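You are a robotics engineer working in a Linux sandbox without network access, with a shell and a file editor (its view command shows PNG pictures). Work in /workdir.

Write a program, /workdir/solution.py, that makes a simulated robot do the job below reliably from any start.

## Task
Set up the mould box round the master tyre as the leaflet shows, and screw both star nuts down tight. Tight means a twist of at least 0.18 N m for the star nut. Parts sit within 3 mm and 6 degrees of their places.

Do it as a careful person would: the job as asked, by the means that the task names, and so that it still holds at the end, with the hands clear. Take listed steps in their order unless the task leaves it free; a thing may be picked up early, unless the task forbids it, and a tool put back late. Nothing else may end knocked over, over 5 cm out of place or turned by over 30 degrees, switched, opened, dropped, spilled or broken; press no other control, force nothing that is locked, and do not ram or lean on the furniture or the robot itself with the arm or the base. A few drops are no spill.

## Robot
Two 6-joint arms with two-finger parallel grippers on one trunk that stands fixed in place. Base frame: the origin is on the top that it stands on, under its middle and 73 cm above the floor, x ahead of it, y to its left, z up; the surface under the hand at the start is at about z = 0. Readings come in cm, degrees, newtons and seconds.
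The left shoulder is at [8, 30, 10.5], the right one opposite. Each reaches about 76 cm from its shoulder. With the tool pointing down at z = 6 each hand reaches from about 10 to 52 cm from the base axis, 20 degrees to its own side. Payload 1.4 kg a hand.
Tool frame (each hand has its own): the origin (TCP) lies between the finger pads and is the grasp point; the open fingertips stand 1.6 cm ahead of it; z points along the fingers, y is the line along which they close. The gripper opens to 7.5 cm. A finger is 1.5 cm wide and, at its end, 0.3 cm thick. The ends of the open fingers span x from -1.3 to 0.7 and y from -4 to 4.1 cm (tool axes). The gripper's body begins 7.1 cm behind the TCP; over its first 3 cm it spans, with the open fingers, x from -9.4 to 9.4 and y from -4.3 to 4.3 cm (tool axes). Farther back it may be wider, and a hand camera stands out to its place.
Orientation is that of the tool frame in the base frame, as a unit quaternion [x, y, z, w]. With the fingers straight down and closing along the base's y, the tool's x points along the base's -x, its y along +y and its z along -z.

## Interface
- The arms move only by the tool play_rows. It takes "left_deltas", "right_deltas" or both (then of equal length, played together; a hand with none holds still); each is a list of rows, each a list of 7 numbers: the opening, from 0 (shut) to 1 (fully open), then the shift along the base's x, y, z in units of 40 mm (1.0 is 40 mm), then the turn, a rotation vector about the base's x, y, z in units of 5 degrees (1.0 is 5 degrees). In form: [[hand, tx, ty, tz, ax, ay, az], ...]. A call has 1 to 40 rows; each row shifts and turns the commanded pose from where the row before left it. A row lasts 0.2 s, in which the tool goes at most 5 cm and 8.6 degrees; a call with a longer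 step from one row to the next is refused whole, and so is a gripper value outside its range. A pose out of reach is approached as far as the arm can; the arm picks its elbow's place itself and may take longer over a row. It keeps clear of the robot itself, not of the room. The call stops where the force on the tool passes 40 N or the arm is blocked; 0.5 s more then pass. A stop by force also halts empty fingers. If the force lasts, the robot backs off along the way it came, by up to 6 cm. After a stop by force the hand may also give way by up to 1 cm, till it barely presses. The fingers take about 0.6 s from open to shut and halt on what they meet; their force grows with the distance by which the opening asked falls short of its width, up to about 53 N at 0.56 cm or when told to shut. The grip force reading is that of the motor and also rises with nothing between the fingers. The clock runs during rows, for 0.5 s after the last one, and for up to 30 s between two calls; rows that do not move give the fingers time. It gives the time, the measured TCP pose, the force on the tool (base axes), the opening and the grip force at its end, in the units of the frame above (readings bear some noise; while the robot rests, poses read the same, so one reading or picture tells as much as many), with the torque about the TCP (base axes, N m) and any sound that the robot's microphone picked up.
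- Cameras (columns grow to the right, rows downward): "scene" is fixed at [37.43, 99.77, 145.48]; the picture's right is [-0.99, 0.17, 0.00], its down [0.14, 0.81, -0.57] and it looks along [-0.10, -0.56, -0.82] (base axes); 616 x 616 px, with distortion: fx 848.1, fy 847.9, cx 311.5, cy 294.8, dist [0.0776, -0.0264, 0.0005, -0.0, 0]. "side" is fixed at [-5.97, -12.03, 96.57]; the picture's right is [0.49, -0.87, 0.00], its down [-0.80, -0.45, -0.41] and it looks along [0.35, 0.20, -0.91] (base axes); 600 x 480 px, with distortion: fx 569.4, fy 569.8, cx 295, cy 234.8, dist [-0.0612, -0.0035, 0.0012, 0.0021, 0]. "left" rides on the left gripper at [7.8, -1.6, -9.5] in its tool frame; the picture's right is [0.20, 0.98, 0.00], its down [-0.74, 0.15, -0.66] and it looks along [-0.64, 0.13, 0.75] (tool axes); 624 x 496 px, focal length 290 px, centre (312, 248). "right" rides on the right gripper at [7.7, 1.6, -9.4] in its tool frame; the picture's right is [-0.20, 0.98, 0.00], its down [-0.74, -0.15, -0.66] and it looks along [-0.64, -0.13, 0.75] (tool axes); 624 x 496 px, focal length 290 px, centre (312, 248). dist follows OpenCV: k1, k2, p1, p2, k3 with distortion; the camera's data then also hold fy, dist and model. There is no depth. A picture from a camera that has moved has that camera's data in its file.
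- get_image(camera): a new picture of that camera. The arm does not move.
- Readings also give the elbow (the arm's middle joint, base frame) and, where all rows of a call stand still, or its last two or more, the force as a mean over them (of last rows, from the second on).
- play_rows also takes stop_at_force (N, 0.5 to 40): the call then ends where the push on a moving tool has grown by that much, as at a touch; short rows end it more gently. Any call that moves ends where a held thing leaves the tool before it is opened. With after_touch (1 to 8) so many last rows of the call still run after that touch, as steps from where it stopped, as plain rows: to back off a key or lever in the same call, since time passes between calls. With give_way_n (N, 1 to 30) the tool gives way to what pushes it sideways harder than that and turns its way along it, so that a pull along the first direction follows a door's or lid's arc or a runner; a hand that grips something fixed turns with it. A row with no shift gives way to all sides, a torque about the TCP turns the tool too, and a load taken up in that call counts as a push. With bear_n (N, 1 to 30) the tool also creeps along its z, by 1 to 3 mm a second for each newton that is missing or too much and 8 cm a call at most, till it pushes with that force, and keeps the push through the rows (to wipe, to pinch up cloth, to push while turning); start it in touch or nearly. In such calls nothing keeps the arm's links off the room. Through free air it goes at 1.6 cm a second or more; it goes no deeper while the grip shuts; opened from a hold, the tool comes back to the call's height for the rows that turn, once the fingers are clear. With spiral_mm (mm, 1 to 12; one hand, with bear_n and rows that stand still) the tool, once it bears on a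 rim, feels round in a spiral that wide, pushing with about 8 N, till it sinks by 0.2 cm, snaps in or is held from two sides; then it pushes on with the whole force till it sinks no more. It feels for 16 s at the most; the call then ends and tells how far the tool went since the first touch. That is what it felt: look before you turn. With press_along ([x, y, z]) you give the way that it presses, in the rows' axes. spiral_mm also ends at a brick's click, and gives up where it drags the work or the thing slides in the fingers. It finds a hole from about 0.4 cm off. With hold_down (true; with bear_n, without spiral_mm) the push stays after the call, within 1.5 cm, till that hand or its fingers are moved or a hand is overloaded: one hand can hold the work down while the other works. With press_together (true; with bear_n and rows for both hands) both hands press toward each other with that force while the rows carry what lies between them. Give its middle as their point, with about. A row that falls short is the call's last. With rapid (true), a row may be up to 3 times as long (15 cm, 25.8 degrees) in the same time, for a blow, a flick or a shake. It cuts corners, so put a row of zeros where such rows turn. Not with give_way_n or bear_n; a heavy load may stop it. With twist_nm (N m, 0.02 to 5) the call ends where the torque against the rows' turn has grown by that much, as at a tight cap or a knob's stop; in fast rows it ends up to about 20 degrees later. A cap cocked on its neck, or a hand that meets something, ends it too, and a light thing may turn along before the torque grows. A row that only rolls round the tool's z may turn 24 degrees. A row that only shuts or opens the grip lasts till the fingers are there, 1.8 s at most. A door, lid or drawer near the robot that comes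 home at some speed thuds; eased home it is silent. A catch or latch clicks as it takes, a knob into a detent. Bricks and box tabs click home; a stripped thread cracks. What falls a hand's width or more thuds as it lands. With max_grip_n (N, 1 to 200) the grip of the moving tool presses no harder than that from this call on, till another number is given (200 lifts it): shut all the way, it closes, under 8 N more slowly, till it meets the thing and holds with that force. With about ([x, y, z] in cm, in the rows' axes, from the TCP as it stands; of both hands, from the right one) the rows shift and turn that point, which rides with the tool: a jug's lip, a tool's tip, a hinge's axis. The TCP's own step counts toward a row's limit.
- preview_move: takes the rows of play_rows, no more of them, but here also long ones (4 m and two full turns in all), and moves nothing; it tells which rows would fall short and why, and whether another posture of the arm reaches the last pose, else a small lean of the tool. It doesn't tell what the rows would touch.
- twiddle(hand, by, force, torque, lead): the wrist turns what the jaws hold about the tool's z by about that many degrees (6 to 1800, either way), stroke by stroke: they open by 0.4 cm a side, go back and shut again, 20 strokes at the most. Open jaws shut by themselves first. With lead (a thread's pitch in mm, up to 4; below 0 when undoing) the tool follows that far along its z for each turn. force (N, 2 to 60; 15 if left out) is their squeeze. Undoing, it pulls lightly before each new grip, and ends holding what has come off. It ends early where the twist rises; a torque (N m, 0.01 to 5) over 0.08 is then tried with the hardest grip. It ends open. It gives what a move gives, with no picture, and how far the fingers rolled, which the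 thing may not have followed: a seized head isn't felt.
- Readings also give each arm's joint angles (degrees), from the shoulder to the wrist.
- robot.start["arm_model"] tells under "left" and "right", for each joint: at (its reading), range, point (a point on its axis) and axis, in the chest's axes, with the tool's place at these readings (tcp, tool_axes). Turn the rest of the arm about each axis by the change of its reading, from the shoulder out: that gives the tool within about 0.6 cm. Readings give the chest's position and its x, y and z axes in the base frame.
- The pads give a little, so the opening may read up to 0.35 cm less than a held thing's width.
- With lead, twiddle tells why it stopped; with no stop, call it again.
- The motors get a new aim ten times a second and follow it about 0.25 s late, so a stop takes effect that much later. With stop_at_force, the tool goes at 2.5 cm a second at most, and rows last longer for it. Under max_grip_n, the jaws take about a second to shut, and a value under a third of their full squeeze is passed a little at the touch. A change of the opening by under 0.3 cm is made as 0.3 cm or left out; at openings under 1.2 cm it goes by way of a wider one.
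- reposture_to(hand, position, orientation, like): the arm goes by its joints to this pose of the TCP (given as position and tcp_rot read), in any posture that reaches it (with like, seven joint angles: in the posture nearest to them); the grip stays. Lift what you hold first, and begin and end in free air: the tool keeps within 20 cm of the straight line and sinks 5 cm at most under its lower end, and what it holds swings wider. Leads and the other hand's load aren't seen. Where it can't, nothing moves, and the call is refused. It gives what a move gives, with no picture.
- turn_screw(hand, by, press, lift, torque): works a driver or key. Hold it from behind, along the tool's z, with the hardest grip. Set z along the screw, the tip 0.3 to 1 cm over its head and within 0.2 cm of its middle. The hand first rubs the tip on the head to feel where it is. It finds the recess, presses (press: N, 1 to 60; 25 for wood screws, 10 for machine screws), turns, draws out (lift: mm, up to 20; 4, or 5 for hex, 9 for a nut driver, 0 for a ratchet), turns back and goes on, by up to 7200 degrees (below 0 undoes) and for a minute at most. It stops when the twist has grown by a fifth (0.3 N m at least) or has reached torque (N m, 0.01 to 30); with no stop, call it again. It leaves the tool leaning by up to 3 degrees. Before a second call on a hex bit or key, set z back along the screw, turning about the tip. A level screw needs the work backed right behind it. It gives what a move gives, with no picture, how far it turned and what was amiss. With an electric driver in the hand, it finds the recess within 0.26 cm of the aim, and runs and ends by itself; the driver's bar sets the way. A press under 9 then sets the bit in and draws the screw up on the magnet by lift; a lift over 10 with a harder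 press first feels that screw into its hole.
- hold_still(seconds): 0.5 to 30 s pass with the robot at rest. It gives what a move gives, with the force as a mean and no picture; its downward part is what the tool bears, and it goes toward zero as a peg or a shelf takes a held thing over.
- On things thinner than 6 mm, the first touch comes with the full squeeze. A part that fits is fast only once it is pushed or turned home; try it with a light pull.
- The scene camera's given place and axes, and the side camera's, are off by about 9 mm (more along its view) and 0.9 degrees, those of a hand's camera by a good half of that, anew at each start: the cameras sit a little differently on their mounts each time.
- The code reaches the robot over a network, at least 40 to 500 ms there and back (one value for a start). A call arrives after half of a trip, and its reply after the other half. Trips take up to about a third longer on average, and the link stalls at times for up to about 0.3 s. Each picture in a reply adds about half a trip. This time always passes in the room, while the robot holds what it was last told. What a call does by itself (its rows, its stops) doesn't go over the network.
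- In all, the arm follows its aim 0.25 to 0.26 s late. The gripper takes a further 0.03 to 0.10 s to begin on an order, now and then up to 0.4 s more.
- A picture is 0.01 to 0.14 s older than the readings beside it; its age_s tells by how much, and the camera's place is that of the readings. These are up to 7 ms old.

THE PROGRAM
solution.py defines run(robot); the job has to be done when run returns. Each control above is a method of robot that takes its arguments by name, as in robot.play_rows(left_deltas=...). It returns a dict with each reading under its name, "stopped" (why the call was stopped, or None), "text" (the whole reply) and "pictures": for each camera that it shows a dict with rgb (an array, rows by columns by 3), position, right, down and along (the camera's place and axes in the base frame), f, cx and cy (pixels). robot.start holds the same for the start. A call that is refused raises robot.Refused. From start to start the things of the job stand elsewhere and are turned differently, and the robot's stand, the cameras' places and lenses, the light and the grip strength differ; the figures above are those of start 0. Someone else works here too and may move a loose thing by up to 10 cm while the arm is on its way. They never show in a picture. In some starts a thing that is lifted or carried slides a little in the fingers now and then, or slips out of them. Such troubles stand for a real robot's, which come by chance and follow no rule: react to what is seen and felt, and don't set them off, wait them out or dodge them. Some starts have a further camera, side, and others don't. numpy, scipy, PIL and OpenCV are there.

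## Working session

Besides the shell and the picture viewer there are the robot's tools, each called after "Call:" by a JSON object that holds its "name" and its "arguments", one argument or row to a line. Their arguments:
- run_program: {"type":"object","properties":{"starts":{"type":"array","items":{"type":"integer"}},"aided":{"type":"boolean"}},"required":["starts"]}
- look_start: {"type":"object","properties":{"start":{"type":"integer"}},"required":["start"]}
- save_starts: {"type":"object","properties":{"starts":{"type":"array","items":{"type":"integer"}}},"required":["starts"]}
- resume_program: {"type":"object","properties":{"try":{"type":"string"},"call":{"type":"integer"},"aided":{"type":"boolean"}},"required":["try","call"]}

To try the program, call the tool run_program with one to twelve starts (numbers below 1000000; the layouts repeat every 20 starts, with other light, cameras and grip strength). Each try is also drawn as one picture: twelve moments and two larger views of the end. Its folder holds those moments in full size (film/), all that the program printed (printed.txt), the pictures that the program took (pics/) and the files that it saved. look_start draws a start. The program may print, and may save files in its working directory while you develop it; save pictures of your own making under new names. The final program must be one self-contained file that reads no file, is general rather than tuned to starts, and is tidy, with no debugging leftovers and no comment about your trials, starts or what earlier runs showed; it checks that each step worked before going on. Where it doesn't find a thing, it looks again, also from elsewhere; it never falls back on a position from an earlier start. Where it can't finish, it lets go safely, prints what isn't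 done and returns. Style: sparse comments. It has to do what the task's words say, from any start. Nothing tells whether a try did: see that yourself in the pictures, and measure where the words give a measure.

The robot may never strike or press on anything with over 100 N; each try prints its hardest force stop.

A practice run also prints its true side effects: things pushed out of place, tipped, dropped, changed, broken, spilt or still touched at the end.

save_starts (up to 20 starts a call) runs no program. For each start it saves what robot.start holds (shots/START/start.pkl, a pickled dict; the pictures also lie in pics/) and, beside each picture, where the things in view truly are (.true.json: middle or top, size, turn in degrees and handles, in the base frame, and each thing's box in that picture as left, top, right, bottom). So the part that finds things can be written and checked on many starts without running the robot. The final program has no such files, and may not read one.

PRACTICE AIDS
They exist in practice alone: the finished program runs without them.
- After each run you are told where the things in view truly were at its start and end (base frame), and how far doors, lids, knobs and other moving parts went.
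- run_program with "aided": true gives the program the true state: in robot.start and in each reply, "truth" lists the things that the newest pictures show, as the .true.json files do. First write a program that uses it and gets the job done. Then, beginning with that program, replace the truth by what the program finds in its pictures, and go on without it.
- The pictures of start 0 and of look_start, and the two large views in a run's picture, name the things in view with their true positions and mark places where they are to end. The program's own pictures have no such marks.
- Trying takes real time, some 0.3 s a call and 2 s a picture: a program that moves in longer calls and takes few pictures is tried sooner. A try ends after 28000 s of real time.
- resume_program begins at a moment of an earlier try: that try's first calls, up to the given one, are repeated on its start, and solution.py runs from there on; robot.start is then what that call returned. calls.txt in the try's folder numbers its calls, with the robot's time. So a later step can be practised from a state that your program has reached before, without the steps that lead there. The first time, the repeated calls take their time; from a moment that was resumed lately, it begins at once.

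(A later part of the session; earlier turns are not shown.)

```bash
cd /workdir; cat src/70_job.py
```

```text
# ---------------------------------------------------------------- the job

GRIP, HARD_GRIP = 30, 50
NUT_SEAT, PILOT = GROOVE_FLOOR + WALL_HEIGHT + BAR_THICK + 0.8, 0.7
PITCH, TWIST = 0.1, 0.42
RETRIES = [(0, 0), (0, 0), (0.14, 0), (-0.14, 0), (0, 0.13), (0, -0.13)]


class Job(Bench):

    def __init__(self, robot):
        super().__init__(robot)
        wall, groove = shift(z=GROOVE_FLOOR) @ UPRIGHT, PLATE_TOP - GROOVE_FLOOR
        self.stages = [
            [Seat(TYRES, shift(z=COLLAR_TOP + 0.85), (PIN_TOP - COLLAR_TOP,))],
            [Seat(LONGS, shift(x) @ wall @ turn('z', 90), (groove,)) for x in (GROOVE_X, -GROOVE_X)],
            [Seat(SHORTS, shift(y=y) @ wall, (WALL_HEIGHT, groove)) for y in (GROOVE_Y, -GROOVE_Y)],
            [Seat(BARS, wall @ UPRIGHT @ turn('z', 90), (STUD_TOP - GROOVE_FLOOR - WALL_HEIGHT,))],
            [Seat(NUTS, shift(0, y, STUD_TOP + 0.8 - PILOT), (PILOT,), (0, 20, 40)) for y in (STUD_Y, -STUD_Y)]]
        self.seats = sum(self.stages, [])
        self.inspected, self.leaning, self.tight = set(), [], set()

    # Taking and placing

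    def gape(self, arm, tool, width, choices):
        """The widest opening round a part that leaves the fingers about as much room as the narrowest."""
        things = [thing for thing in self.around() if gap([thing], [(FINGERS[1], tool)], 0.1) > 0 or thing[0] is self.board]
        rooms = [finger_room(arm, tool, width + gape, things) for gape in choices]
        return width + max(gape for gape, room in zip(choices, rooms) if room >= min(0.45, rooms[0] - 0.05))

    def reach_round(self, arm, part, grasp):
        """Brings the open fingers round a lying part; tells whether it still lay as planned."""
        planned = part.pose
        tool = planned @ grasp.pose
        arm.opening = min(self.gape(arm, tool, grasp.width, (LEAST_GAPE, 1.1, 1.5, 2.0)), FULL_OPENING)
        for height in (4.2, 2.2):
            above = shift(*height * way_out(tool)) @ tool
            self.go(arm, above) if height > 4 else arm.slide(above)
            if not self.locate(part, self.look(arm)):
                part.lose()
                raise Trouble(f'the {part.kind.name} is not where it was')
            tool = part.pose @ grasp.pose
            if apart(planned, part.pose)[0] > 0.7 or apart(planned, part.pose)[1] > 10:
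                return False
        arm.close_in(shift(*1.5 * way_out(tool)) @ tool, up=way_out(tool), within=0.15, stride=0.5)
        arm.close_in(tool, up=way_out(tool), within=0.1, stride=0.45)
        return True

    def withdraw(self, arm, opening):
        arm.slide(arm.tool, free=False)
        arm.set_opening(opening)
        arm.slide(shift(*3.5 * way_out(arm.tool)) @ arm.tool, 0.6, free=False)

    def take(self, part, move):
        arm, grasp, part.pose = move.arm, move.grasp, move.start
        part.failures.append((arm, part.pose @ grasp.pose))
        if not self.reach_round(arm, part, grasp):
            part.failures.pop()
            return
        opening = arm.opening
        arm.set_opening(0, max_grip_n=GRIP)
        if abs(arm.width + 0.05 - grasp.width) > 0.35:
            self.withdraw(arm, opening)
            part.lose()
            raise Trouble(f'the fingers missed the {part.kind.name}')
        part.grasp = grasp
        part.in_hand = part.clamped(inv(arm.tool) @ part.pose)
        arm.load, arm.grip_width = part, arm.width
        part.failures.pop()
        arm.slide(shift(z=3.3) @ arm.tool, 0.6, free=False)
        self.check_hold(arm)

    def push(self, arm, pose, depth, gain):
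        """Lowers the held part toward a pose until it is that high above it, or blocked; gives its height."""
        part = arm.load
        tool, foot = pose @ inv(part.in_hand), carry(inv(pose @ inv(part.in_hand)), self.foot(part, pose))
        for _ in range(40):
            height = (arm.tool - tool)[2, 3]
            if height < depth or (arm.tool - arm.aimed)[2, 3] > 0.55:
                break
            arm.steer(tool, foot, -UP * np.clip(0.5 * (height - depth), 0.18, 0.4), gain)
        return height

    @staticmethod
    def foot(part, pose):
        return np.r_[pose[:2, 3], carry(pose, part.shape.corners)[:, 2].min()]

    def enter(self, arm, pose, gate):
        """Leads the held part into a guide; tells whether it went in."""
        part = arm.load
        for ahead, aside in RETRIES:
            self.check_hold(arm)
            sight = unit((arm.tool @ arm.eye)[:3, 2] * (1, 1, 0))
            aim = shift(*ahead * sight + aside * np.cross(UP, sight)) @ pose
            tool = aim @ inv(part.in_hand)
            arm.close_in(shift(z=gate + 0.3) @ tool, carry(inv(tool), self.foot(part, aim)))
            if self.push(arm, aim, gate - 0.35, 0.6) < gate - 0.3:
                return True
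            arm.slide(shift(z=gate + 0.9) @ tool, 0.4, free=False)
        return False

    def place(self, move):
        arm, seat, pose, part = move.arm, move.seat, move.end, move.arm.load
        part.failures.append((arm, pose @ inv(part.in_hand)))
        top = max((0, *seat.gates))
        self.go(arm, shift(z=top + 1.8) @ pose @ inv(part.in_hand))
        if part.kind.name in SLOTS:
            self.post_watcher(arm, pose)
        self.check_hold(arm)
        if apart(move.grasp.pose, inv(part.in_hand))[0] > 0.3 or apart(move.grasp.pose, inv(part.in_hand))[1] > 4:
            part.failures.pop()
            return
        arm.slide(shift(z=top + 0.9) @ pose @ inv(part.in_hand), 0.5)
        for gate in seat.gates:
            if self.push(arm, pose, gate + 0.9, 0.6) > gate + 1.1 or not self.enter(arm, pose, gate):
                break
        if self.push(arm, pose, -0.3, 0.4) > 0.3:
            arm.slide(shift(z=top + 1.5) @ pose @ inv(part.in_hand), 0.4, free=False)
            raise Trouble(f'the {part.kind.name} does not go into its place')
        self.let_go(arm)
        part.failures = []
        if seat in self.seats:
            seat.part, part.pose = part, pose
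            self.inspected.clear()
        else:
            part.pose = levelled(part.kind, part.pose)

    def let_go(self, arm):
        part = arm.load
        opening = self.gape(arm, arm.tool, arm.grip_width + 0.05, (LEAST_GAPE, 1.1, 1.5))
        part.pose, part.in_hand, arm.load = arm.tool @ part.in_hand, None, None
        self.withdraw(arm, opening)

    def fill(self, seat):
        """Makes the next move toward filling a seat."""
        spare = [part for part in self.parts if part.kind is seat.kind and all(part is not other.part for other in self.seats)]
        part = min(spare, key=lambda part: (part.in_hand is None, part.pose is None, len(part.failures)))
        if part.pose is None:
            self.find(part)
        move = Planner(self.arms, part, self.obstacles(part)).first_move(seat, lambda: self.stopovers(part))
        self.take(part, move) if part.in_hand is None else self.place(move)

    # Checking

    def inspect(self):
        """Looks from two sides whether the parts placed so far sit well."""
        shots = []
        while sum(shot.located for shot in shots) < 2:
            shot = self.observe(carry(self.plate, (0, 0, GROOVE_FLOOR + WALL_HEIGHT)), 10, shots)
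            if shot is None or len(shots) > 7:
                raise Trouble('the box could not be inspected')
            shots.append(shot)
            move = self.follow_plate(shots[-2:]) if len(shots) > 1 else None
            if move is not None:
                for seat in self.seats:
                    seat.move(move)
                for shot in shots:
                    shot.located = False
        shots = [shot for shot in shots if shot.located]
        self.leaning = []
        for seat in [seat for seat in self.seats if seat.part]:
            part, spin = seat.part, 15 if seat.kind is NUTS else 0.4
            guess = part.pose if seat.kind is NUTS else seat.pose
            doubts = (0.07, 0.07, 0.07, 0.4, 0.4, spin), (0.3, 0.3, 0.4, 5, 5, 2 + spin)
            fit = refit(part.shape, [guess] * 2, shift(*self.foot(part, guess)), doubts, shots, self.around(part))
            far, angle = seat.miss(fit.pose)
            self.inspected.add(seat)
            if seat.kind is NUTS:
                far, angle = np.linalg.norm((fit.pose - seat.pose)[:2, 3]), 0
            if fit.share < 0.35 or far > 0.45 or angle > 9 or seat.kind is not NUTS and fit.pose[2, 3] > guess[2, 3] + 0.25:
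                seat.part = None
                self.tight.clear()
                part.pose = fit.pose
                if fit.share < 0.35:
                    part.lose()
            else:
                part.pose = fit.pose
                if seat.kind.name in SLOTS and angle > 2.5:
                    self.leaning.append(seat)

    def straighten(self, seat):
        """Sets a leaning wall upright by closing the fingers round its top."""
        part = seat.part
        self.leaning.remove(seat)
        self.inspected.clear()
        part.pose = seat.pose
        move = Planner(self.arms, part, self.obstacles(part)).first_move(seat)
        arm, tool = move.arm, move.start @ move.grasp.pose
        arm.opening = opening = self.gape(arm, tool, move.grasp.width, (1.4, 1.8))
        self.go(arm, shift(z=2.5) @ tool)
        self.look(arm)
        arm.close_in(shift(z=1.7) @ tool, within=0.15, stride=0.5)
        arm.close_in(tool, within=0.07, stride=0.45)
        arm.set_opening(move.grasp.width + 0.1)
        self.withdraw(arm, opening)

    # Screwing

    def plan_strokes(self, seat):
        """The arm, the grasp and the falling angles of the longest stroke round a nut."""
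        angles, things, options = np.arange(360, -361, -5), self.obstacles(seat.part), []
        for arm, lean in itertools.product(self.arms, (0, 10, 20)):
            grasp = pinches([(0, 0.3, 0)], [lean], 2.42, turn('z', 90))[0]
            tools = np.array([shift(*seat.pose[:2, 3], NUT_SEAT) @ turn('z', angle) @ grasp.pose for angle in angles])
            usable = np.minimum(arm.room(tools), arm.room(shift(z=3) @ tools)) > 4
            for i in np.flatnonzero(usable[:72]):
                usable[i] = usable[i + 72] = gap([(PALMS[arm.side], tools[i])], things, 1.5) > 1 and arm.fits(tools[i], 1)
            runs = [angles[list(run)] for fine, run in itertools.groupby(range(len(angles)), usable.__getitem__) if fine]
            options += [(min(np.ptp(run), 200) - 3 * lean + arm.room(tools)[np.isin(angles, run)].mean(), arm, grasp, run)
                        for run in runs if np.ptp(run) >= 90]
        if not options:
            raise Trouble('no arm can turn the nut')
        return max(options, key=lambda option: option[0])[1:]

    def measure_nut(self, arm, seat):
        """Updates the height and the angle of a nut on its stud; gives how far it is above the bar."""
        part = seat.part
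        for _ in range(2):
            fit = Fit(NUT, part.pose, part.pose, spread(0.04, 0.04, 0.12, 0.3, 0.3, 15), [self.look(arm)], self.around(part))
            if fit.solve(400).share > 0.4:
                angle = np.degrees(np.arctan2(fit.pose[1, 0], fit.pose[0, 0]))
                part.pose = shift(*seat.pose[:2, 3], fit.pose[2, 3]) @ turn('z', angle)
                return fit.pose[2, 3] - NUT_SEAT, angle
        self.inspected.clear()
        raise Trouble('the nut on the stud was not seen')

    def tighten(self, arm, poses):
        """Turns on in small steps till the wrist bears the twist; tells whether it did."""
        high = 0
        for pose in poses:
            stopped = arm.play([pose], twist_nm=0.5)
            print('step', np.round(offset(inv(arm.reading) @ arm.aim), 2), arm.torque, arm.force, round(arm.width, 2), self.robot.yaws(arm), stopped)
            high = high + 1 if arm.torque[2] > TWIST else 0
            if high > 1 or arm.torque[2] > 1.4 * TWIST or stopped:
                return True
        return False

    def screw(self, seat):
        """Turns a nut down stroke by stroke. It is made tight once the other one is down too."""
        arm, grasp, angles = self.plan_strokes(seat)
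        part, opening = seat.part, grasp.width + 1.8
        other = next(other for other in self.stages[-1] if other is not seat)

        def tool_at(angle, rise=0.0):
            return shift(*part.pose[:3, 3] + rise * UP) @ turn('z', angle) @ grasp.pose

        def roll(first, last, step, rise=0.0):
            return [arm.reading_for(tool_at(angle, rise)) for angle in np.linspace(first, last, int(abs(last - first) / step) + 2)]

        arm.opening, here = opening, angles[0] - 30
        self.go(arm, tool_at(here, 2.5))
        self.measure_nut(arm, seat)
        arm.close_in(tool_at(here), within=0.2, stride=0.6)
        for _ in range(36):
            height, angle = self.measure_nut(arm, seat)
            if height < 0.2 and other.part.pose[2, 3] > NUT_SEAT + 0.35:
                break
            first = angles[0] - (angles[0] - angle) % 60
            arm.follow(roll(here, first, 8))
            arm.close_in(tool_at(first), within=0.1)
            arm.set_opening(0, max_grip_n=HARD_GRIP if height < 0.25 else GRIP)
            if not 2.1 < arm.width < 2.8:
                self.inspected.clear()
                raise Trouble('the fingers missed the nut')
            last = max(angles[-1], first - 200)
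            if height > 0.16:
                tight = arm.play(roll(first, last, 8, -0.1), twist_nm=0.3) and False
            else:
                tight = self.tighten(arm, roll(first, last, 4, -0.4))
            here = first + (offset(inv(tool_at((first + last) / 2)) @ arm.tool)[3:] @ grasp.pose[2, :3] + (last - first) / 2)
            part.pose = shift(z=PITCH * (here - first) / 360) @ part.pose @ turn('z', here - first)
            print('stroke', round(height, 2), round(first), last, round(here), tight, arm.torque)
            arm.slide(arm.tool, free=False)
            arm.set_opening(opening)
            if first - here > 40:
                self.tight.discard(other)
            if tight:
                self.tight.add(seat)
                self.inspected.clear()
                break
        else:
            raise Trouble('the nut does not come down')
        self.withdraw(arm, opening)

    # The order of work

    def next_step(self):
        """The next thing to do, or None when all is done."""
        if not self.surveyed:
            return self.survey
        if self.leaning:
            return lambda: self.straighten(self.leaning[0])
        unchecked = any(seat.part and seat not in self.inspected for seat in self.seats)
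        for stage in self.stages:
            empty = [seat for seat in stage if not seat.part]
            if empty:
                return self.inspect if unchecked and len(empty) == len(stage) else lambda: self.fill(empty[0])
        loose = [seat for seat in self.stages[-1] if seat not in self.tight]
        if unchecked and len(loose) != 1:
            return self.inspect
        return (lambda: self.screw(max(loose, key=lambda seat: seat.part.pose[2, 3]))) if loose else None

    def get_clear(self, arm):
        """Frees a hand that a failed step has left among the things."""
        if not arm.load and arm.width > arm.opening + 0.3:
            arm.slide(arm.tool, free=False)
            arm.set_opening(arm.width + 1)
        if gap(arm.body(), self.around() + [(GROUND, STILL)]) < 1:
            arm.slide(shift(*3 * way_out(arm.tool)) @ arm.tool, 0.5, free=False)

    def put_down(self, arm):
        """Sets a held part on a free spot, or else on what lies below it."""
        part = arm.load
        with contextlib.suppress(Trouble, IndexError):
            seats = self.stopovers(part)
            self.place(Planner(self.arms, part, self.obstacles(part)).first_move(seats[0], lambda: seats[1:]))
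        if arm.load:
            self.push(arm, levelled(part.kind, shift(z=-arm.tool[2, 3]) @ arm.tool @ part.in_hand), 0, 0.4)
            self.let_go(arm)

    def attempt(self, step, *arguments):
        try:
            step(*arguments)
        except (Trouble, self.robot.Refused) as trouble:
            print('Trouble:', trouble)
            return False
        return True

    def work(self):
        troubles = 0
        for _ in range(150):
            step = self.next_step()
            if step is None or troubles > 20:
                break
            if not self.attempt(step):
                troubles += 1
                for arm in self.arms:
                    self.attempt(self.get_clear, arm)
        for arm in self.arms:
            if arm.load:
                self.attempt(self.put_down, arm)
        for arm in self.arms:
            self.attempt(self.park, arm)
        undone = [f'a {seat.kind.name} is not in place' for seat in self.seats if not seat.part]
        undone += ['a nut is not tight' for seat in self.stages[-1] if seat not in self.tight]
        undone += ['the box has not passed its last check'] * (not undone and self.next_step() is not None)
        print('Not done: ' + '; '.join(undone) if undone else 'The box is built and both nuts are tight.')


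def run(robot):
    Job(robot).work()
```

```bash
cd /workdir; cat src/30_vision.py src/35_parts.py
```

```text
# ---------------------------------------------------------------- seeing

class Shot:
    """A picture, the camera's pose and the parts of the robot that block the view."""

    def __init__(self, picture, camera, blockers):
        self.rgb = np.asarray(picture['rgb'])
        self.focal, self.centre = picture['f'], np.array([picture['cx'], picture['cy']]) - 0.5
        self.size = np.array(self.rgb.shape[1::-1])
        self.camera, self.blockers, self.located, self.mat = camera, blockers, False, None
        level = np.median(self.rgb[:self.size[1] // 2, :, 1]) + 5
        self.image = cv2.GaussianBlur(self.rgb.astype(np.float32) * np.float32(100 / level), (0, 0), 0.7)

    def project(self, points):
        local = carry(inv(self.camera), points)
        return local[..., :2] / np.maximum(local[..., 2:], 0.3) * self.focal + self.centre

    def meet(self, pixel, height):
        """Where the ray through a pixel comes down to a height."""
        ray = self.camera[:3, :3] @ np.r_[(pixel - self.centre) / self.focal, 1]
        return self.camera[:3, 3] + ray * (height - self.camera[2, 3]) / ray[2] if ray[2] < -0.2 else None

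    def inside(self, pixels, border=3):
        return ((pixels > border) & (pixels < self.size - 1 - border)).all(-1)

    def sample(self, pixels, image=None):
        pixels = pixels.astype(np.float32)
        return cv2.remap(self.image if image is None else image, pixels[..., 0], pixels[..., 1],
                         cv2.INTER_LINEAR, borderMode=cv2.BORDER_REPLICATE)

    def unhidden(self, points, things, pad=0.08):
        clear, eye = np.ones(len(points), bool), self.camera[:3, 3]
        for shape, pose in things:
            back = inv(pose)
            start, ends = carry(back, eye), carry(back, points)
            rays = unit(ends - start)
            aside = np.linalg.norm(np.cross(rays, shape.middle - start), axis=1)
            near = clear & (aside < shape.radius + pad)
            if near.any():
                clear[near] = shape.first_hit(start, ends[near] - 2.5 * pad * rays[near], pad) > 1
        return clear

    def mat_colour(self, things):
        points = np.array([(x, y, MAT_TOP + 0.05) for x in range(-15, 16, 2) for y in range(-37, 38, 2)])
        points = points[self.inside(self.project(points))]
        points = points[self.unhidden(points, [*things, *self.blockers], 0.4)]
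        return np.median(self.sample(self.project(points)[None], self.rgb)[0], 0) if len(points) > 25 else None

    def hues(self):
        """Red, blue and brightness against the mat's colour."""
        ratio = np.log((cv2.GaussianBlur(self.rgb.astype(np.float32), (0, 0), 0.8) + 2) / (self.mat + 2))
        return ratio[..., 0] - ratio[..., 1], ratio[..., 2] - ratio[..., 1], ratio.mean(2)

    def cover(self, things, grow=3):
        """The pixels that the things take up."""
        mask = np.zeros(self.rgb.shape[:2], np.uint8)
        for shape, pose in things:
            for block in shape.blocks:
                points = carry(pose, block)
                depth = carry(inv(self.camera), points)[:, 2] - 0.5
                front, back = points[depth > 0, None], points[depth <= 0]
                share = depth[depth > 0, None] / (depth[depth > 0, None] - depth[depth <= 0])
                points = np.r_[front[:, 0], (front + share[..., None] * (back - front)).reshape(-1, 3)]
                if len(points):
                    cv2.fillConvexPoly(mask, cv2.convexHull(self.project(points).round().astype(np.int32)), 1)
        return cv2.dilate(mask, np.ones((2 * grow + 1,) * 2, np.uint8)) > 0

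    def edges(self, shape, pose, things):
        """The edges of the shape that show in this picture, in its own frame."""
        edges = shape.seen_from(carry(inv(pose), self.camera[:3, 3]))
        edges = edges[self.inside(self.project(carry(pose, edges[:, :3])))]
        return edges[self.unhidden(carry(pose, edges[:, :3]), [*things, *self.blockers])]

    def normals(self, edges, pose):
        points = carry(pose, edges[:, :3])
        pixels = self.project(points)
        run = unit(self.project(points + 0.01 * edges[:, 3:6] @ pose[:3, :3].T) - pixels)
        normal = run[:, ::-1] * (1, -1)
        outward = self.project(points + 0.01 * edges[:, 6:9] @ pose[:3, :3].T) - pixels
        return pixels, normal * np.where((outward * normal).sum(1) < 0, -1, 1)[:, None]

    def match(self, edges, pose, tone, reach):
        """Searches across each edge; gives the pixel found, the normal and whether there was one."""
        pixels, normal = self.normals(edges, pose)
        steps = np.arange(-reach - 2.5, reach + 2.6, 0.5)
        lines = pixels[:, None] + steps[:, None] * normal[:, None]
        run = (normal[:, ::-1] * (1, -1))[:, None]
        colour = sum(self.sample(lines + k * run) for k in (-1.2, 0, 1.2)) / 3
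        change = colour[:, 3:-5] - colour[:, 5:-3]
        strength = np.linalg.norm(change, axis=2)
        least = np.full(len(edges), 4.0)
        if tone is not None:
            strength[(edges[:, 9:] == TONED) & (change @ tone < 0.15 * strength)] = 0
        ruled = edges[:, 9] == RULED
        if ruled.any():
            grey = sum(self.sample(lines[ruled] + k * run[ruled]) for k in np.arange(-6, 6.1, 1.2)).mean(2) / 11
            strength[ruled] = (grey[:, 4:-4] - np.maximum(grey[:, 8:], grey[:, :-8])) * (np.ptp(grey, axis=1) < 18)[:, None]
            least[ruled] = 0.9 if reach < 5 else np.inf
        a, b, c, steps = strength[:, :-2], strength[:, 1:-1], strength[:, 2:], steps[5:-5]
        merit = ((b > a) & (b >= c)) * np.sqrt(np.maximum(b, 0)) * np.exp(-0.6 * (steps / reach) ** 2)
        best = np.arange(len(edges)), merit.argmax(1)
        across = steps[best[1]] + 0.25 * (a[best] - c[best]) / np.minimum(a[best] - 2 * b[best] + c[best], -1e-6)
        return pixels + across[:, None] * normal, normal, (merit[best] > 0) & (b[best] > least)


class Fit:
    """Fits a shape's pose to pictures. Its doubt (6 x 6) is about the guess, in the pivot's axes."""

    def __init__(self, shape, guess, pivot, doubt, shots, things=()):
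        self.shape, self.pivot, self.doubt, self.shots, self.things = shape, pivot, doubt, shots, things
        self.anchor = inv(pivot) @ guess

    def pose_at(self, step):
        return self.pivot @ nudge(step) @ self.anchor

    def scatter(self, count, blur, keep=4):
        """Tries many poses within the doubt and gives the steps whose outline suits best."""
        shot, random = self.shots[0], np.random.default_rng(len(self.shots[0].rgb) + count)
        guess = self.pose_at(np.zeros(6))
        edges = self.shape.seen_from(carry(inv(guess), shot.camera[:3, 3]))
        toned = self.shape.tone is not None
        edges = edges[edges[:, 9] == (TONED if toned else PLAIN)]
        edges = edges[::max(1, len(edges) // 80)]
        if len(edges) < 10:
            return []
        points = carry(self.anchor, edges[:, :3])
        ahead = points + 0.02 * edges[:, 3:6] @ self.anchor[:3, :3].T
        pixels, normal = shot.normals(edges, guess)
        run = shot.project(carry(self.pivot, ahead)) - pixels
        sense = np.sign((run[:, ::-1] * (1, -1) * normal).sum(1))
        grey = shot.image @ (self.shape.tone if toned else np.float32((0.3, 0.5, 0.8)))
        free = ~shot.cover(shot.blockers)
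        free[[0, -1]], free[:, [0, -1]] = False, False
        slopes = np.dstack([cv2.Sobel(grey, cv2.CV_32F, *d) * free for d in ((1, 0), (0, 1))]) / 8
        root = np.linalg.cholesky(self.doubt)
        draws, scale = random.standard_normal((count, 6)), 0.3 * (300 / count) ** 0.2
        for width in (blur, blur * 0.7, blur * 0.5, blur * 0.3):
            field = cv2.GaussianBlur(slopes, (0, 0), width) * free[..., None] * np.float32(2.5 * width)
            steps, merit = draws @ root.T, []
            for some in np.array_split(steps, len(steps) // 2000 + 1):
                rots = Rotation.from_rotvec(some[:, 3:], degrees=True).as_matrix().transpose(0, 2, 1)
                here, there = (shot.project(carry(self.pivot, p @ rots + some[:, None, :3])) for p in (points, ahead))
                slope = (shot.sample(here, field) * unit(there - here)[..., ::-1] * (-1, 1)).sum(2) * sense
                merit.append(((slope if toned else abs(slope)) / (abs(slope) + 35)).mean(1))
            order = np.argsort(0.002 * np.square(draws).sum(1) - np.concatenate(merit))
            draws = np.repeat(draws[order[:30]], 25, 0)
            draws, scale = draws + scale * random.standard_normal(draws.shape), scale * 0.55
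        chosen, outlines = [], []
        for step in steps[order[:300]]:
            pixels = shot.project(carry(self.pivot @ nudge(step), points))
            if len(chosen) < keep and all(abs(pixels - other).mean() > blur / 2 for other in outlines):
                chosen.append(step)
                outlines.append(pixels)
        return chosen

    def refine(self, step, reaches):
        """Gives the step, its doubt, the share of the outline that was found and how much was."""
        stiffness = np.linalg.inv(self.doubt)
        share, found, total = 0.0, 0, stiffness
        self.judged = 0
        for turn_no, reach in enumerate(reaches):
            pose = self.pose_at(step)
            if turn_no % 2 == 0:
                visible = [(shot, shot.edges(self.shape, pose, self.things)) for shot in self.shots]
            matches = [(shot, edges, *shot.match(edges, pose, self.shape.tone, reach))
                       for shot, edges in visible if len(edges)]
            if not matches:
                break
            good = np.concatenate([match[4] for match in matches])
            kinds = np.concatenate([match[1][:, 9] for match in matches])
            for scale in (reach / 2, reach / 3, reach / 4):
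                slope, miss = (np.concatenate(part) for part in zip(*(self._misses(step, *m[:4]) for m in matches)))
                weight = good / (1 + (miss / scale) ** 2) ** 2 / (0.4 + scale) ** 2
                total = stiffness + slope.T @ (slope * weight[:, None])
                step = step - np.linalg.solve(total, stiffness @ step + slope.T @ (weight * miss))
            hits = good & (abs(miss) < 1.0)
            judged = kinds == (PLAIN if self.shape.tone is None else TONED)
            share, found, self.judged = hits[judged].sum() / (judged.sum() + 3), int(hits.sum()), judged.sum()
        return step, np.linalg.inv(total), share, found

    def _misses(self, step, shot, edges, pixels, normal):
        arms = carry(self.anchor, edges[:, :3]) @ nudge(step)[:3, :3].T
        view = inv(shot.camera) @ self.pivot
        local = carry(view, arms + step[:3])
        flat = local[:, :2] / local[:, 2:]
        pull = np.c_[normal, -(normal * flat).sum(1)] * shot.focal / local[:, 2:] @ view[:3, :3]
        miss = ((flat * shot.focal + shot.centre - pixels) * normal).sum(1)
        return np.c_[pull, np.radians(np.cross(arms, pull))], miss

    def solve(self, count=0, blur=4.0, reaches=(5, 3.5, 2.5, 2, 1.5)):
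        """With a count, that many poses are tried first."""
        starts = [np.zeros(6)] + (self.scatter(count, blur) if count else [])
        results = [self.refine(start, reaches) for start in starts]
        strain = [result[0] @ np.linalg.solve(self.doubt, result[0]) for result in results]
        best = np.argmax([result[3] * np.exp(-s / 200) for result, s in zip(results, strain)])
        self.step, self.left, self.share, self.found = results[best]
        self.pose, self.strain = self.pose_at(self.step), strain[best]
        return self




# ---------------------------------------------------------------- kinds of parts

Grasp = collections.namedtuple('Grasp', 'pose width cost')
# twins: turns that leave the shape as it is; rests: ways in which it lies; area: its range in a picture, in cm2
Kind = collections.namedtuple('Kind', 'name shape grasps twins rests colour area')
ON_SIDE, ON_END = turn('x', 90), turn('y', 90)
HALF_TURNS = [STILL, turn('z', 180), turn('x', 180), DOWN]


def pinches(spots, leans, width, axes=STILL, reach=0.56, floor=-np.inf):
    """Grasps along the y of axes. The fingers reach past spots of x, z and cost, but not below the floor."""
    grasps = []
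    for (x, z, cost), lean in itertools.product(spots, leans):
        pose = shift(x, 0, z) @ pointing(0, lean) @ shift(z=reach - FINGER_TIP[0][0])
        lowest = carry(pose, FINGERS[1].corners)[:, 2].min()
        grasps.append(Grasp(axes @ shift(z=max(0, floor - lowest)) @ pose, width, cost))
    return grasps


def wall_grasps(half):
    faces = [(x, WALL_HEIGHT / 2 - depth, abs(x) / 2 + 1.5 * (1.4 - depth))
             for x in (0, 0.8, -0.8, 1.4, -1.4, half - 1.3, 1.3 - half) for depth in (1.4, 1.0, 0.65)]
    rims = [(x, 0, 1 + abs(x) / 4) for x in (0, half / 2, -half / 2, half - 1.2, 1.2 - half)]
    return pinches(faces, range(-60, 61, 10), 0.6) + pinches(rims, range(-40, 41, 10), 4.8, ON_SIDE, floor=-0.22)


def nut_grasps():
    return [grasp for width, axes, cost in ((2.42, turn('z', 90), 0), (2.69, STILL, 1.5))
            for reach in (0.56, 0.15)
            for grasp in pinches([(0, 0.22, cost + 2 * (0.56 - reach))], range(-180, 180, 10), width, axes, reach)]


def bar_grasps():
    spots = [(x, 0.6, abs(x) / 2) for x in (0, 1.5, -1.5, 3, -3, 6, -6)]
    return pinches(spots, range(-30, 51, 10), 3.8, floor=0.1)


# Colours are given as red, blue and brightness against the mat's, on a logarithmic scale.

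def is_dark(red, blue, bright):
    return (red > 0.07) & (red - blue > 0.1) & (red - blue < 0.5) & (bright < 0.05) | (bright < -1.3) & (abs(red - blue) < 0.6)


def is_cream(red, blue, bright):
    return (red > 0.1) & (red - blue > 0.27) & (red - blue < 0.58) & (bright > -0.25)


def is_orange(red, blue, bright):
    return (red - blue > 1.15) & (bright > -1.3)


def is_blue(red, blue, bright):
    return (blue - red > 0.35) & (bright > -1.6)


def is_brass(red, blue, bright):
    return (red - blue > 0.55) & (bright > -1.0)


TYRES = Kind('tyre', TYRE, pinches([(0, 0, 0)], range(-90, 91, 10), 4.6),
             [turn('z', a) @ flip for a in range(0, 360, 20) for flip in (STILL, DOWN)], [STILL, ON_END], is_dark, (6, 30))
LONGS = Kind('long wall', LONG_WALL, wall_grasps(5.6), HALF_TURNS, [STILL, ON_SIDE, ON_END], is_cream, (7, 75))
SHORTS = Kind('short wall', SHORT_WALL, wall_grasps(3.35), HALF_TURNS, [STILL, ON_SIDE, ON_END], is_orange, (3, 45))
BARS = Kind('bar', BAR, bar_grasps(), HALF_TURNS[:2], [STILL, DOWN, ON_SIDE], is_blue, (8, 100))
NUTS = Kind('nut', NUT, nut_grasps(), [turn('z', a) for a in range(0, 360, 60)], [STILL, DOWN, ON_END], is_dark, (1.5, 9))


class Part:
    """A loose part. Its pose is None while it is lost, and in_hand is its pose in the tool that holds it."""

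    def __init__(self, kind, pose=None):
        self.kind, self.shape, self.pose = kind, kind.shape, pose
        self.in_hand, self.grasp, self.last_seen, self.failures = None, None, None, []

    def clamped(self, in_hand):
        """The nearest pose in the tool that the finger pads allow."""
        return nudge(offset(in_hand @ self.grasp.pose) * (1, 0, 1, 0, 1, 0)) @ inv(self.grasp.pose)

    def lose(self):
        self.last_seen = self.last_seen if self.pose is None else self.pose[:3, 3]
        self.pose, self.in_hand = None, None


class Seat:
    """A place for a part. On its way in, the part meets guides at the heights of the gates.

    It may be let go with one of the tilts, and then tips into place.
    """

    def __init__(self, kind, pose, gates=(), turns=(0,), tilts=()):
        self.kind, self.pose, self.gates, self.part = kind, pose, gates, None
        resting = np.array([pose @ turn('z', angle) @ twin for angle in turns for twin in kind.twins])
        self.variants, self.resting = np.vstack([resting @ turn('y', tilt) for tilt in (0, *tilts)]), len(resting)
        lowest = carry_all(self.variants, kind.shape.corners)[..., 2].min(1)
        self.variants[self.resting:, 2, 3] += lowest[0] - lowest[self.resting:]

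    def move(self, by):
        self.pose, self.variants = by @ self.pose, by @ self.variants
        if self.part:
            self.part.pose = by @ self.part.pose

    def miss(self, pose):
        """Distance and angle by which a pose is off this seat."""
        if self.kind in (TYRES, NUTS):
            upright = max(twin[2, 2] * pose[:3, 2] @ self.pose[:3, 2] for twin in self.kind.twins)
            return apart(self.pose, pose)[0], np.degrees(np.arccos(min(upright, 1)))
        return min((apart(self.pose @ twin, pose) for twin in self.kind.twins), key=lambda miss: miss[1])


def levelled(kind, pose):
    """The nearest pose in which the part rests squarely on something."""
    ups = [pose[:3, :3] @ (rest @ twin)[2, :3] for rest in kind.rests for twin in kind.twins]
    pose = about(pose[:3, 3], swing(max(ups, key=lambda up: up[2]), UP)) @ pose
    lowest = carry(pose, kind.shape.corners)[:, 2].min()
    rise = min((level - lowest for level in (ground_under(pose[:3, 3]), REST_TOP, RACK_TOP)), key=abs)
    return shift(z=rise if abs(rise) < 0.45 else 0) @ pose


def refit(shape, guesses, pivot, doubts, shots, things):
    """Fits within a tight doubt and within a loose one, which counts only where it is clearly better."""
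    tight, loose = (Fit(shape, guess, pivot, spread(*doubt), shots, things).solve(count)
                    for guess, doubt, count in zip(guesses, doubts, (400, 3000)))
    return loose if loose.found > tight.found and loose.share > tight.share + 0.12 else tight


# ---------------------------------------------------------------- finding a part from its colour

Blob = collections.namedtuple('Blob', 'shot where reach weight')
COMPASS = unit(ring(1, 0, count=16))[:, :2]


def find_blobs(shot, kind, scenery, known):
    """Patches of the kind's colour and size that the known things don't account for."""
    mask = kind.colour(*shot.hues)
    hidden = shot.cover([*shot.blockers, *scenery, *known])
    on_board = shot.cover([(BOARD, STILL)])
    if kind.colour is is_dark:
        mask &= ~on_board | (shot.hues[2] < -0.55)
    width = int(np.clip((0.9 if kind.colour is is_dark else 0.4) * shot.focal / shot.camera[2, 3], 3, 15)) | 1
    mask = (mask & ~hidden).astype(np.uint8)
    mask = cv2.morphologyEx(mask, cv2.MORPH_CLOSE, np.ones((3, 3), np.uint8))
    core = cv2.morphologyEx(mask, cv2.MORPH_OPEN, cv2.getStructuringElement(cv2.MORPH_ELLIPSE, (width, width)))
    count, labels = cv2.connectedComponents(mask & cv2.dilate(core, np.ones((3, 3), np.uint8)))
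    hidden[:3], hidden[-3:], hidden[:, :3], hidden[:, -3:] = True, True, True, True
    blobs = []
    for label in range(1, count):
        pixels = np.argwhere(labels == label)[:, ::-1]
        where = shot.meet(pixels.mean(0), 1.6)
        if where is None or (abs(where[:2] - (3, 0)) > (23, 56)).any():
            continue
        eye = carry(inv(shot.camera), where)
        area = len(pixels) * (eye[2] / shot.focal) ** 2 * unit(eye)[2]
        if kind.area[0] < area < kind.area[1]:
            extent = pixels @ COMPASS.T
            beyond = np.clip(pixels[extent.argmax(0)] + 4 * COMPASS, 0, shot.size - 1).round().astype(int)
            cut, near = (m[beyond[:, 1], beyond[:, 0]] for m in (hidden, on_board))
            blobs.append(Blob(shot, where, extent.max(0) + 0.3, np.where(cut, 0.03, np.where(near, 0.4, 1))))
    return blobs


def guess_poses(kind, blobs, rest, level, count=48, keep=3):
    """Poses near a way of resting, level or tilted, in which the part would fill these blobs."""
    random, corners = np.random.default_rng(0), kind.shape.corners
    corners, tilt = corners[random.permutation(len(corners))[:110]], 0 if level else 1
    poses = np.array([turn('z', random.uniform(0, 360)) @ nudge(random.normal(0, (0, 0, 0, 14, 14, 0)) * tilt) @ rest
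                      for _ in range(count)])
    poses[:, :3, 3] = blobs[-1].where

    def misses(poses):
        points = carry_all(poses, corners)
        air = (points[..., 2] - ground_under(points)).min(1, keepdims=True)
        rows = [air * np.where(air > 0, 1.0, 6.0)]
        for blob in blobs:
            over = (blob.shot.project(points) @ COMPASS.T).max(1) - blob.reach
            rows.append(over * np.where(over > 0, blob.weight, 1) / np.sqrt(1 + abs(over) / 2))
        return np.hstack(rows)

    def jogged(poses, steps):
        poses = poses.copy()
        spins = Rotation.from_rotvec(steps[:, 3:] * (tilt, tilt, 1) / kind.shape.radius)
        poses[:, :3, :3] = spins.as_matrix() @ poses[:, :3, :3]
        poses[:, :3, 3] += steps[:, :3]
        return poses

    for damping in np.geomspace(20, 2, 14):
        miss = misses(poses)
        slope = np.stack([misses(jogged(poses, np.tile(0.03 * e, (count, 1)))) - miss for e in np.eye(6)], 1) / 0.03
        steps = np.linalg.solve(slope @ slope.swapaxes(1, 2) + damping * np.eye(6), -slope @ miss[..., None])
        poses = jogged(poses, np.clip(steps[..., 0], -1.5, 1.5))
    chosen, apart_by = [], 50 if level else 18
    for pose in poses[np.argsort(np.square(misses(poses)).sum(1))]:
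        if len(chosen) < keep and all(apart(pose, other @ twin)[1] > apart_by for other in chosen for twin in kind.twins):
            chosen.append(pose)
    return chosen


def hub_is_wrong(pose, shot):
    """Whether a nut shows brass where it should not, or none where it should."""
    facing = unit(shot.camera[:3, 3] - pose[:3, 3]) @ pose[:3, 2]
    end = ring(0.52, 0.8 if facing > 0 else -0.8, count=12)
    brass = shot.sample(shot.project(carry(pose, end))[None], is_brass(*shot.hues).astype(np.float32)).mean()
    return abs(facing) > 0.3 and (brass > 0.4) != (facing < 0)


def fit_blobs(kind, blobs, things):
    """The best fit of the part's edges among the poses that would fill the blobs."""
    shots, best, best_merit = [blob.shot for blob in blobs[::-1]], None, -1
    spin = 20 / kind.shape.radius
    for level, doubt in ((True, (0.25, 0.25, 0.1, 0.5, 0.5, spin)), (False, (0.3, 0.3, 0.3, 7, 7, spin))):
        for pose in (pose for rest in kind.rests for pose in guess_poses(kind, blobs, rest, level)):
            pose = levelled(kind, pose) if level else pose
            fit = Fit(kind.shape, pose, shift(*pose[:3, 3]), spread(*doubt), shots, things).solve(300)
            merit = fit.found * (0.3 + fit.share) * (1.1 if level else 1)
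            merit *= 0.5 if kind is NUTS and hub_is_wrong(fit.pose, shots[0]) else 1
            if merit > best_merit:
                best, best_merit = fit, merit
    return best
```

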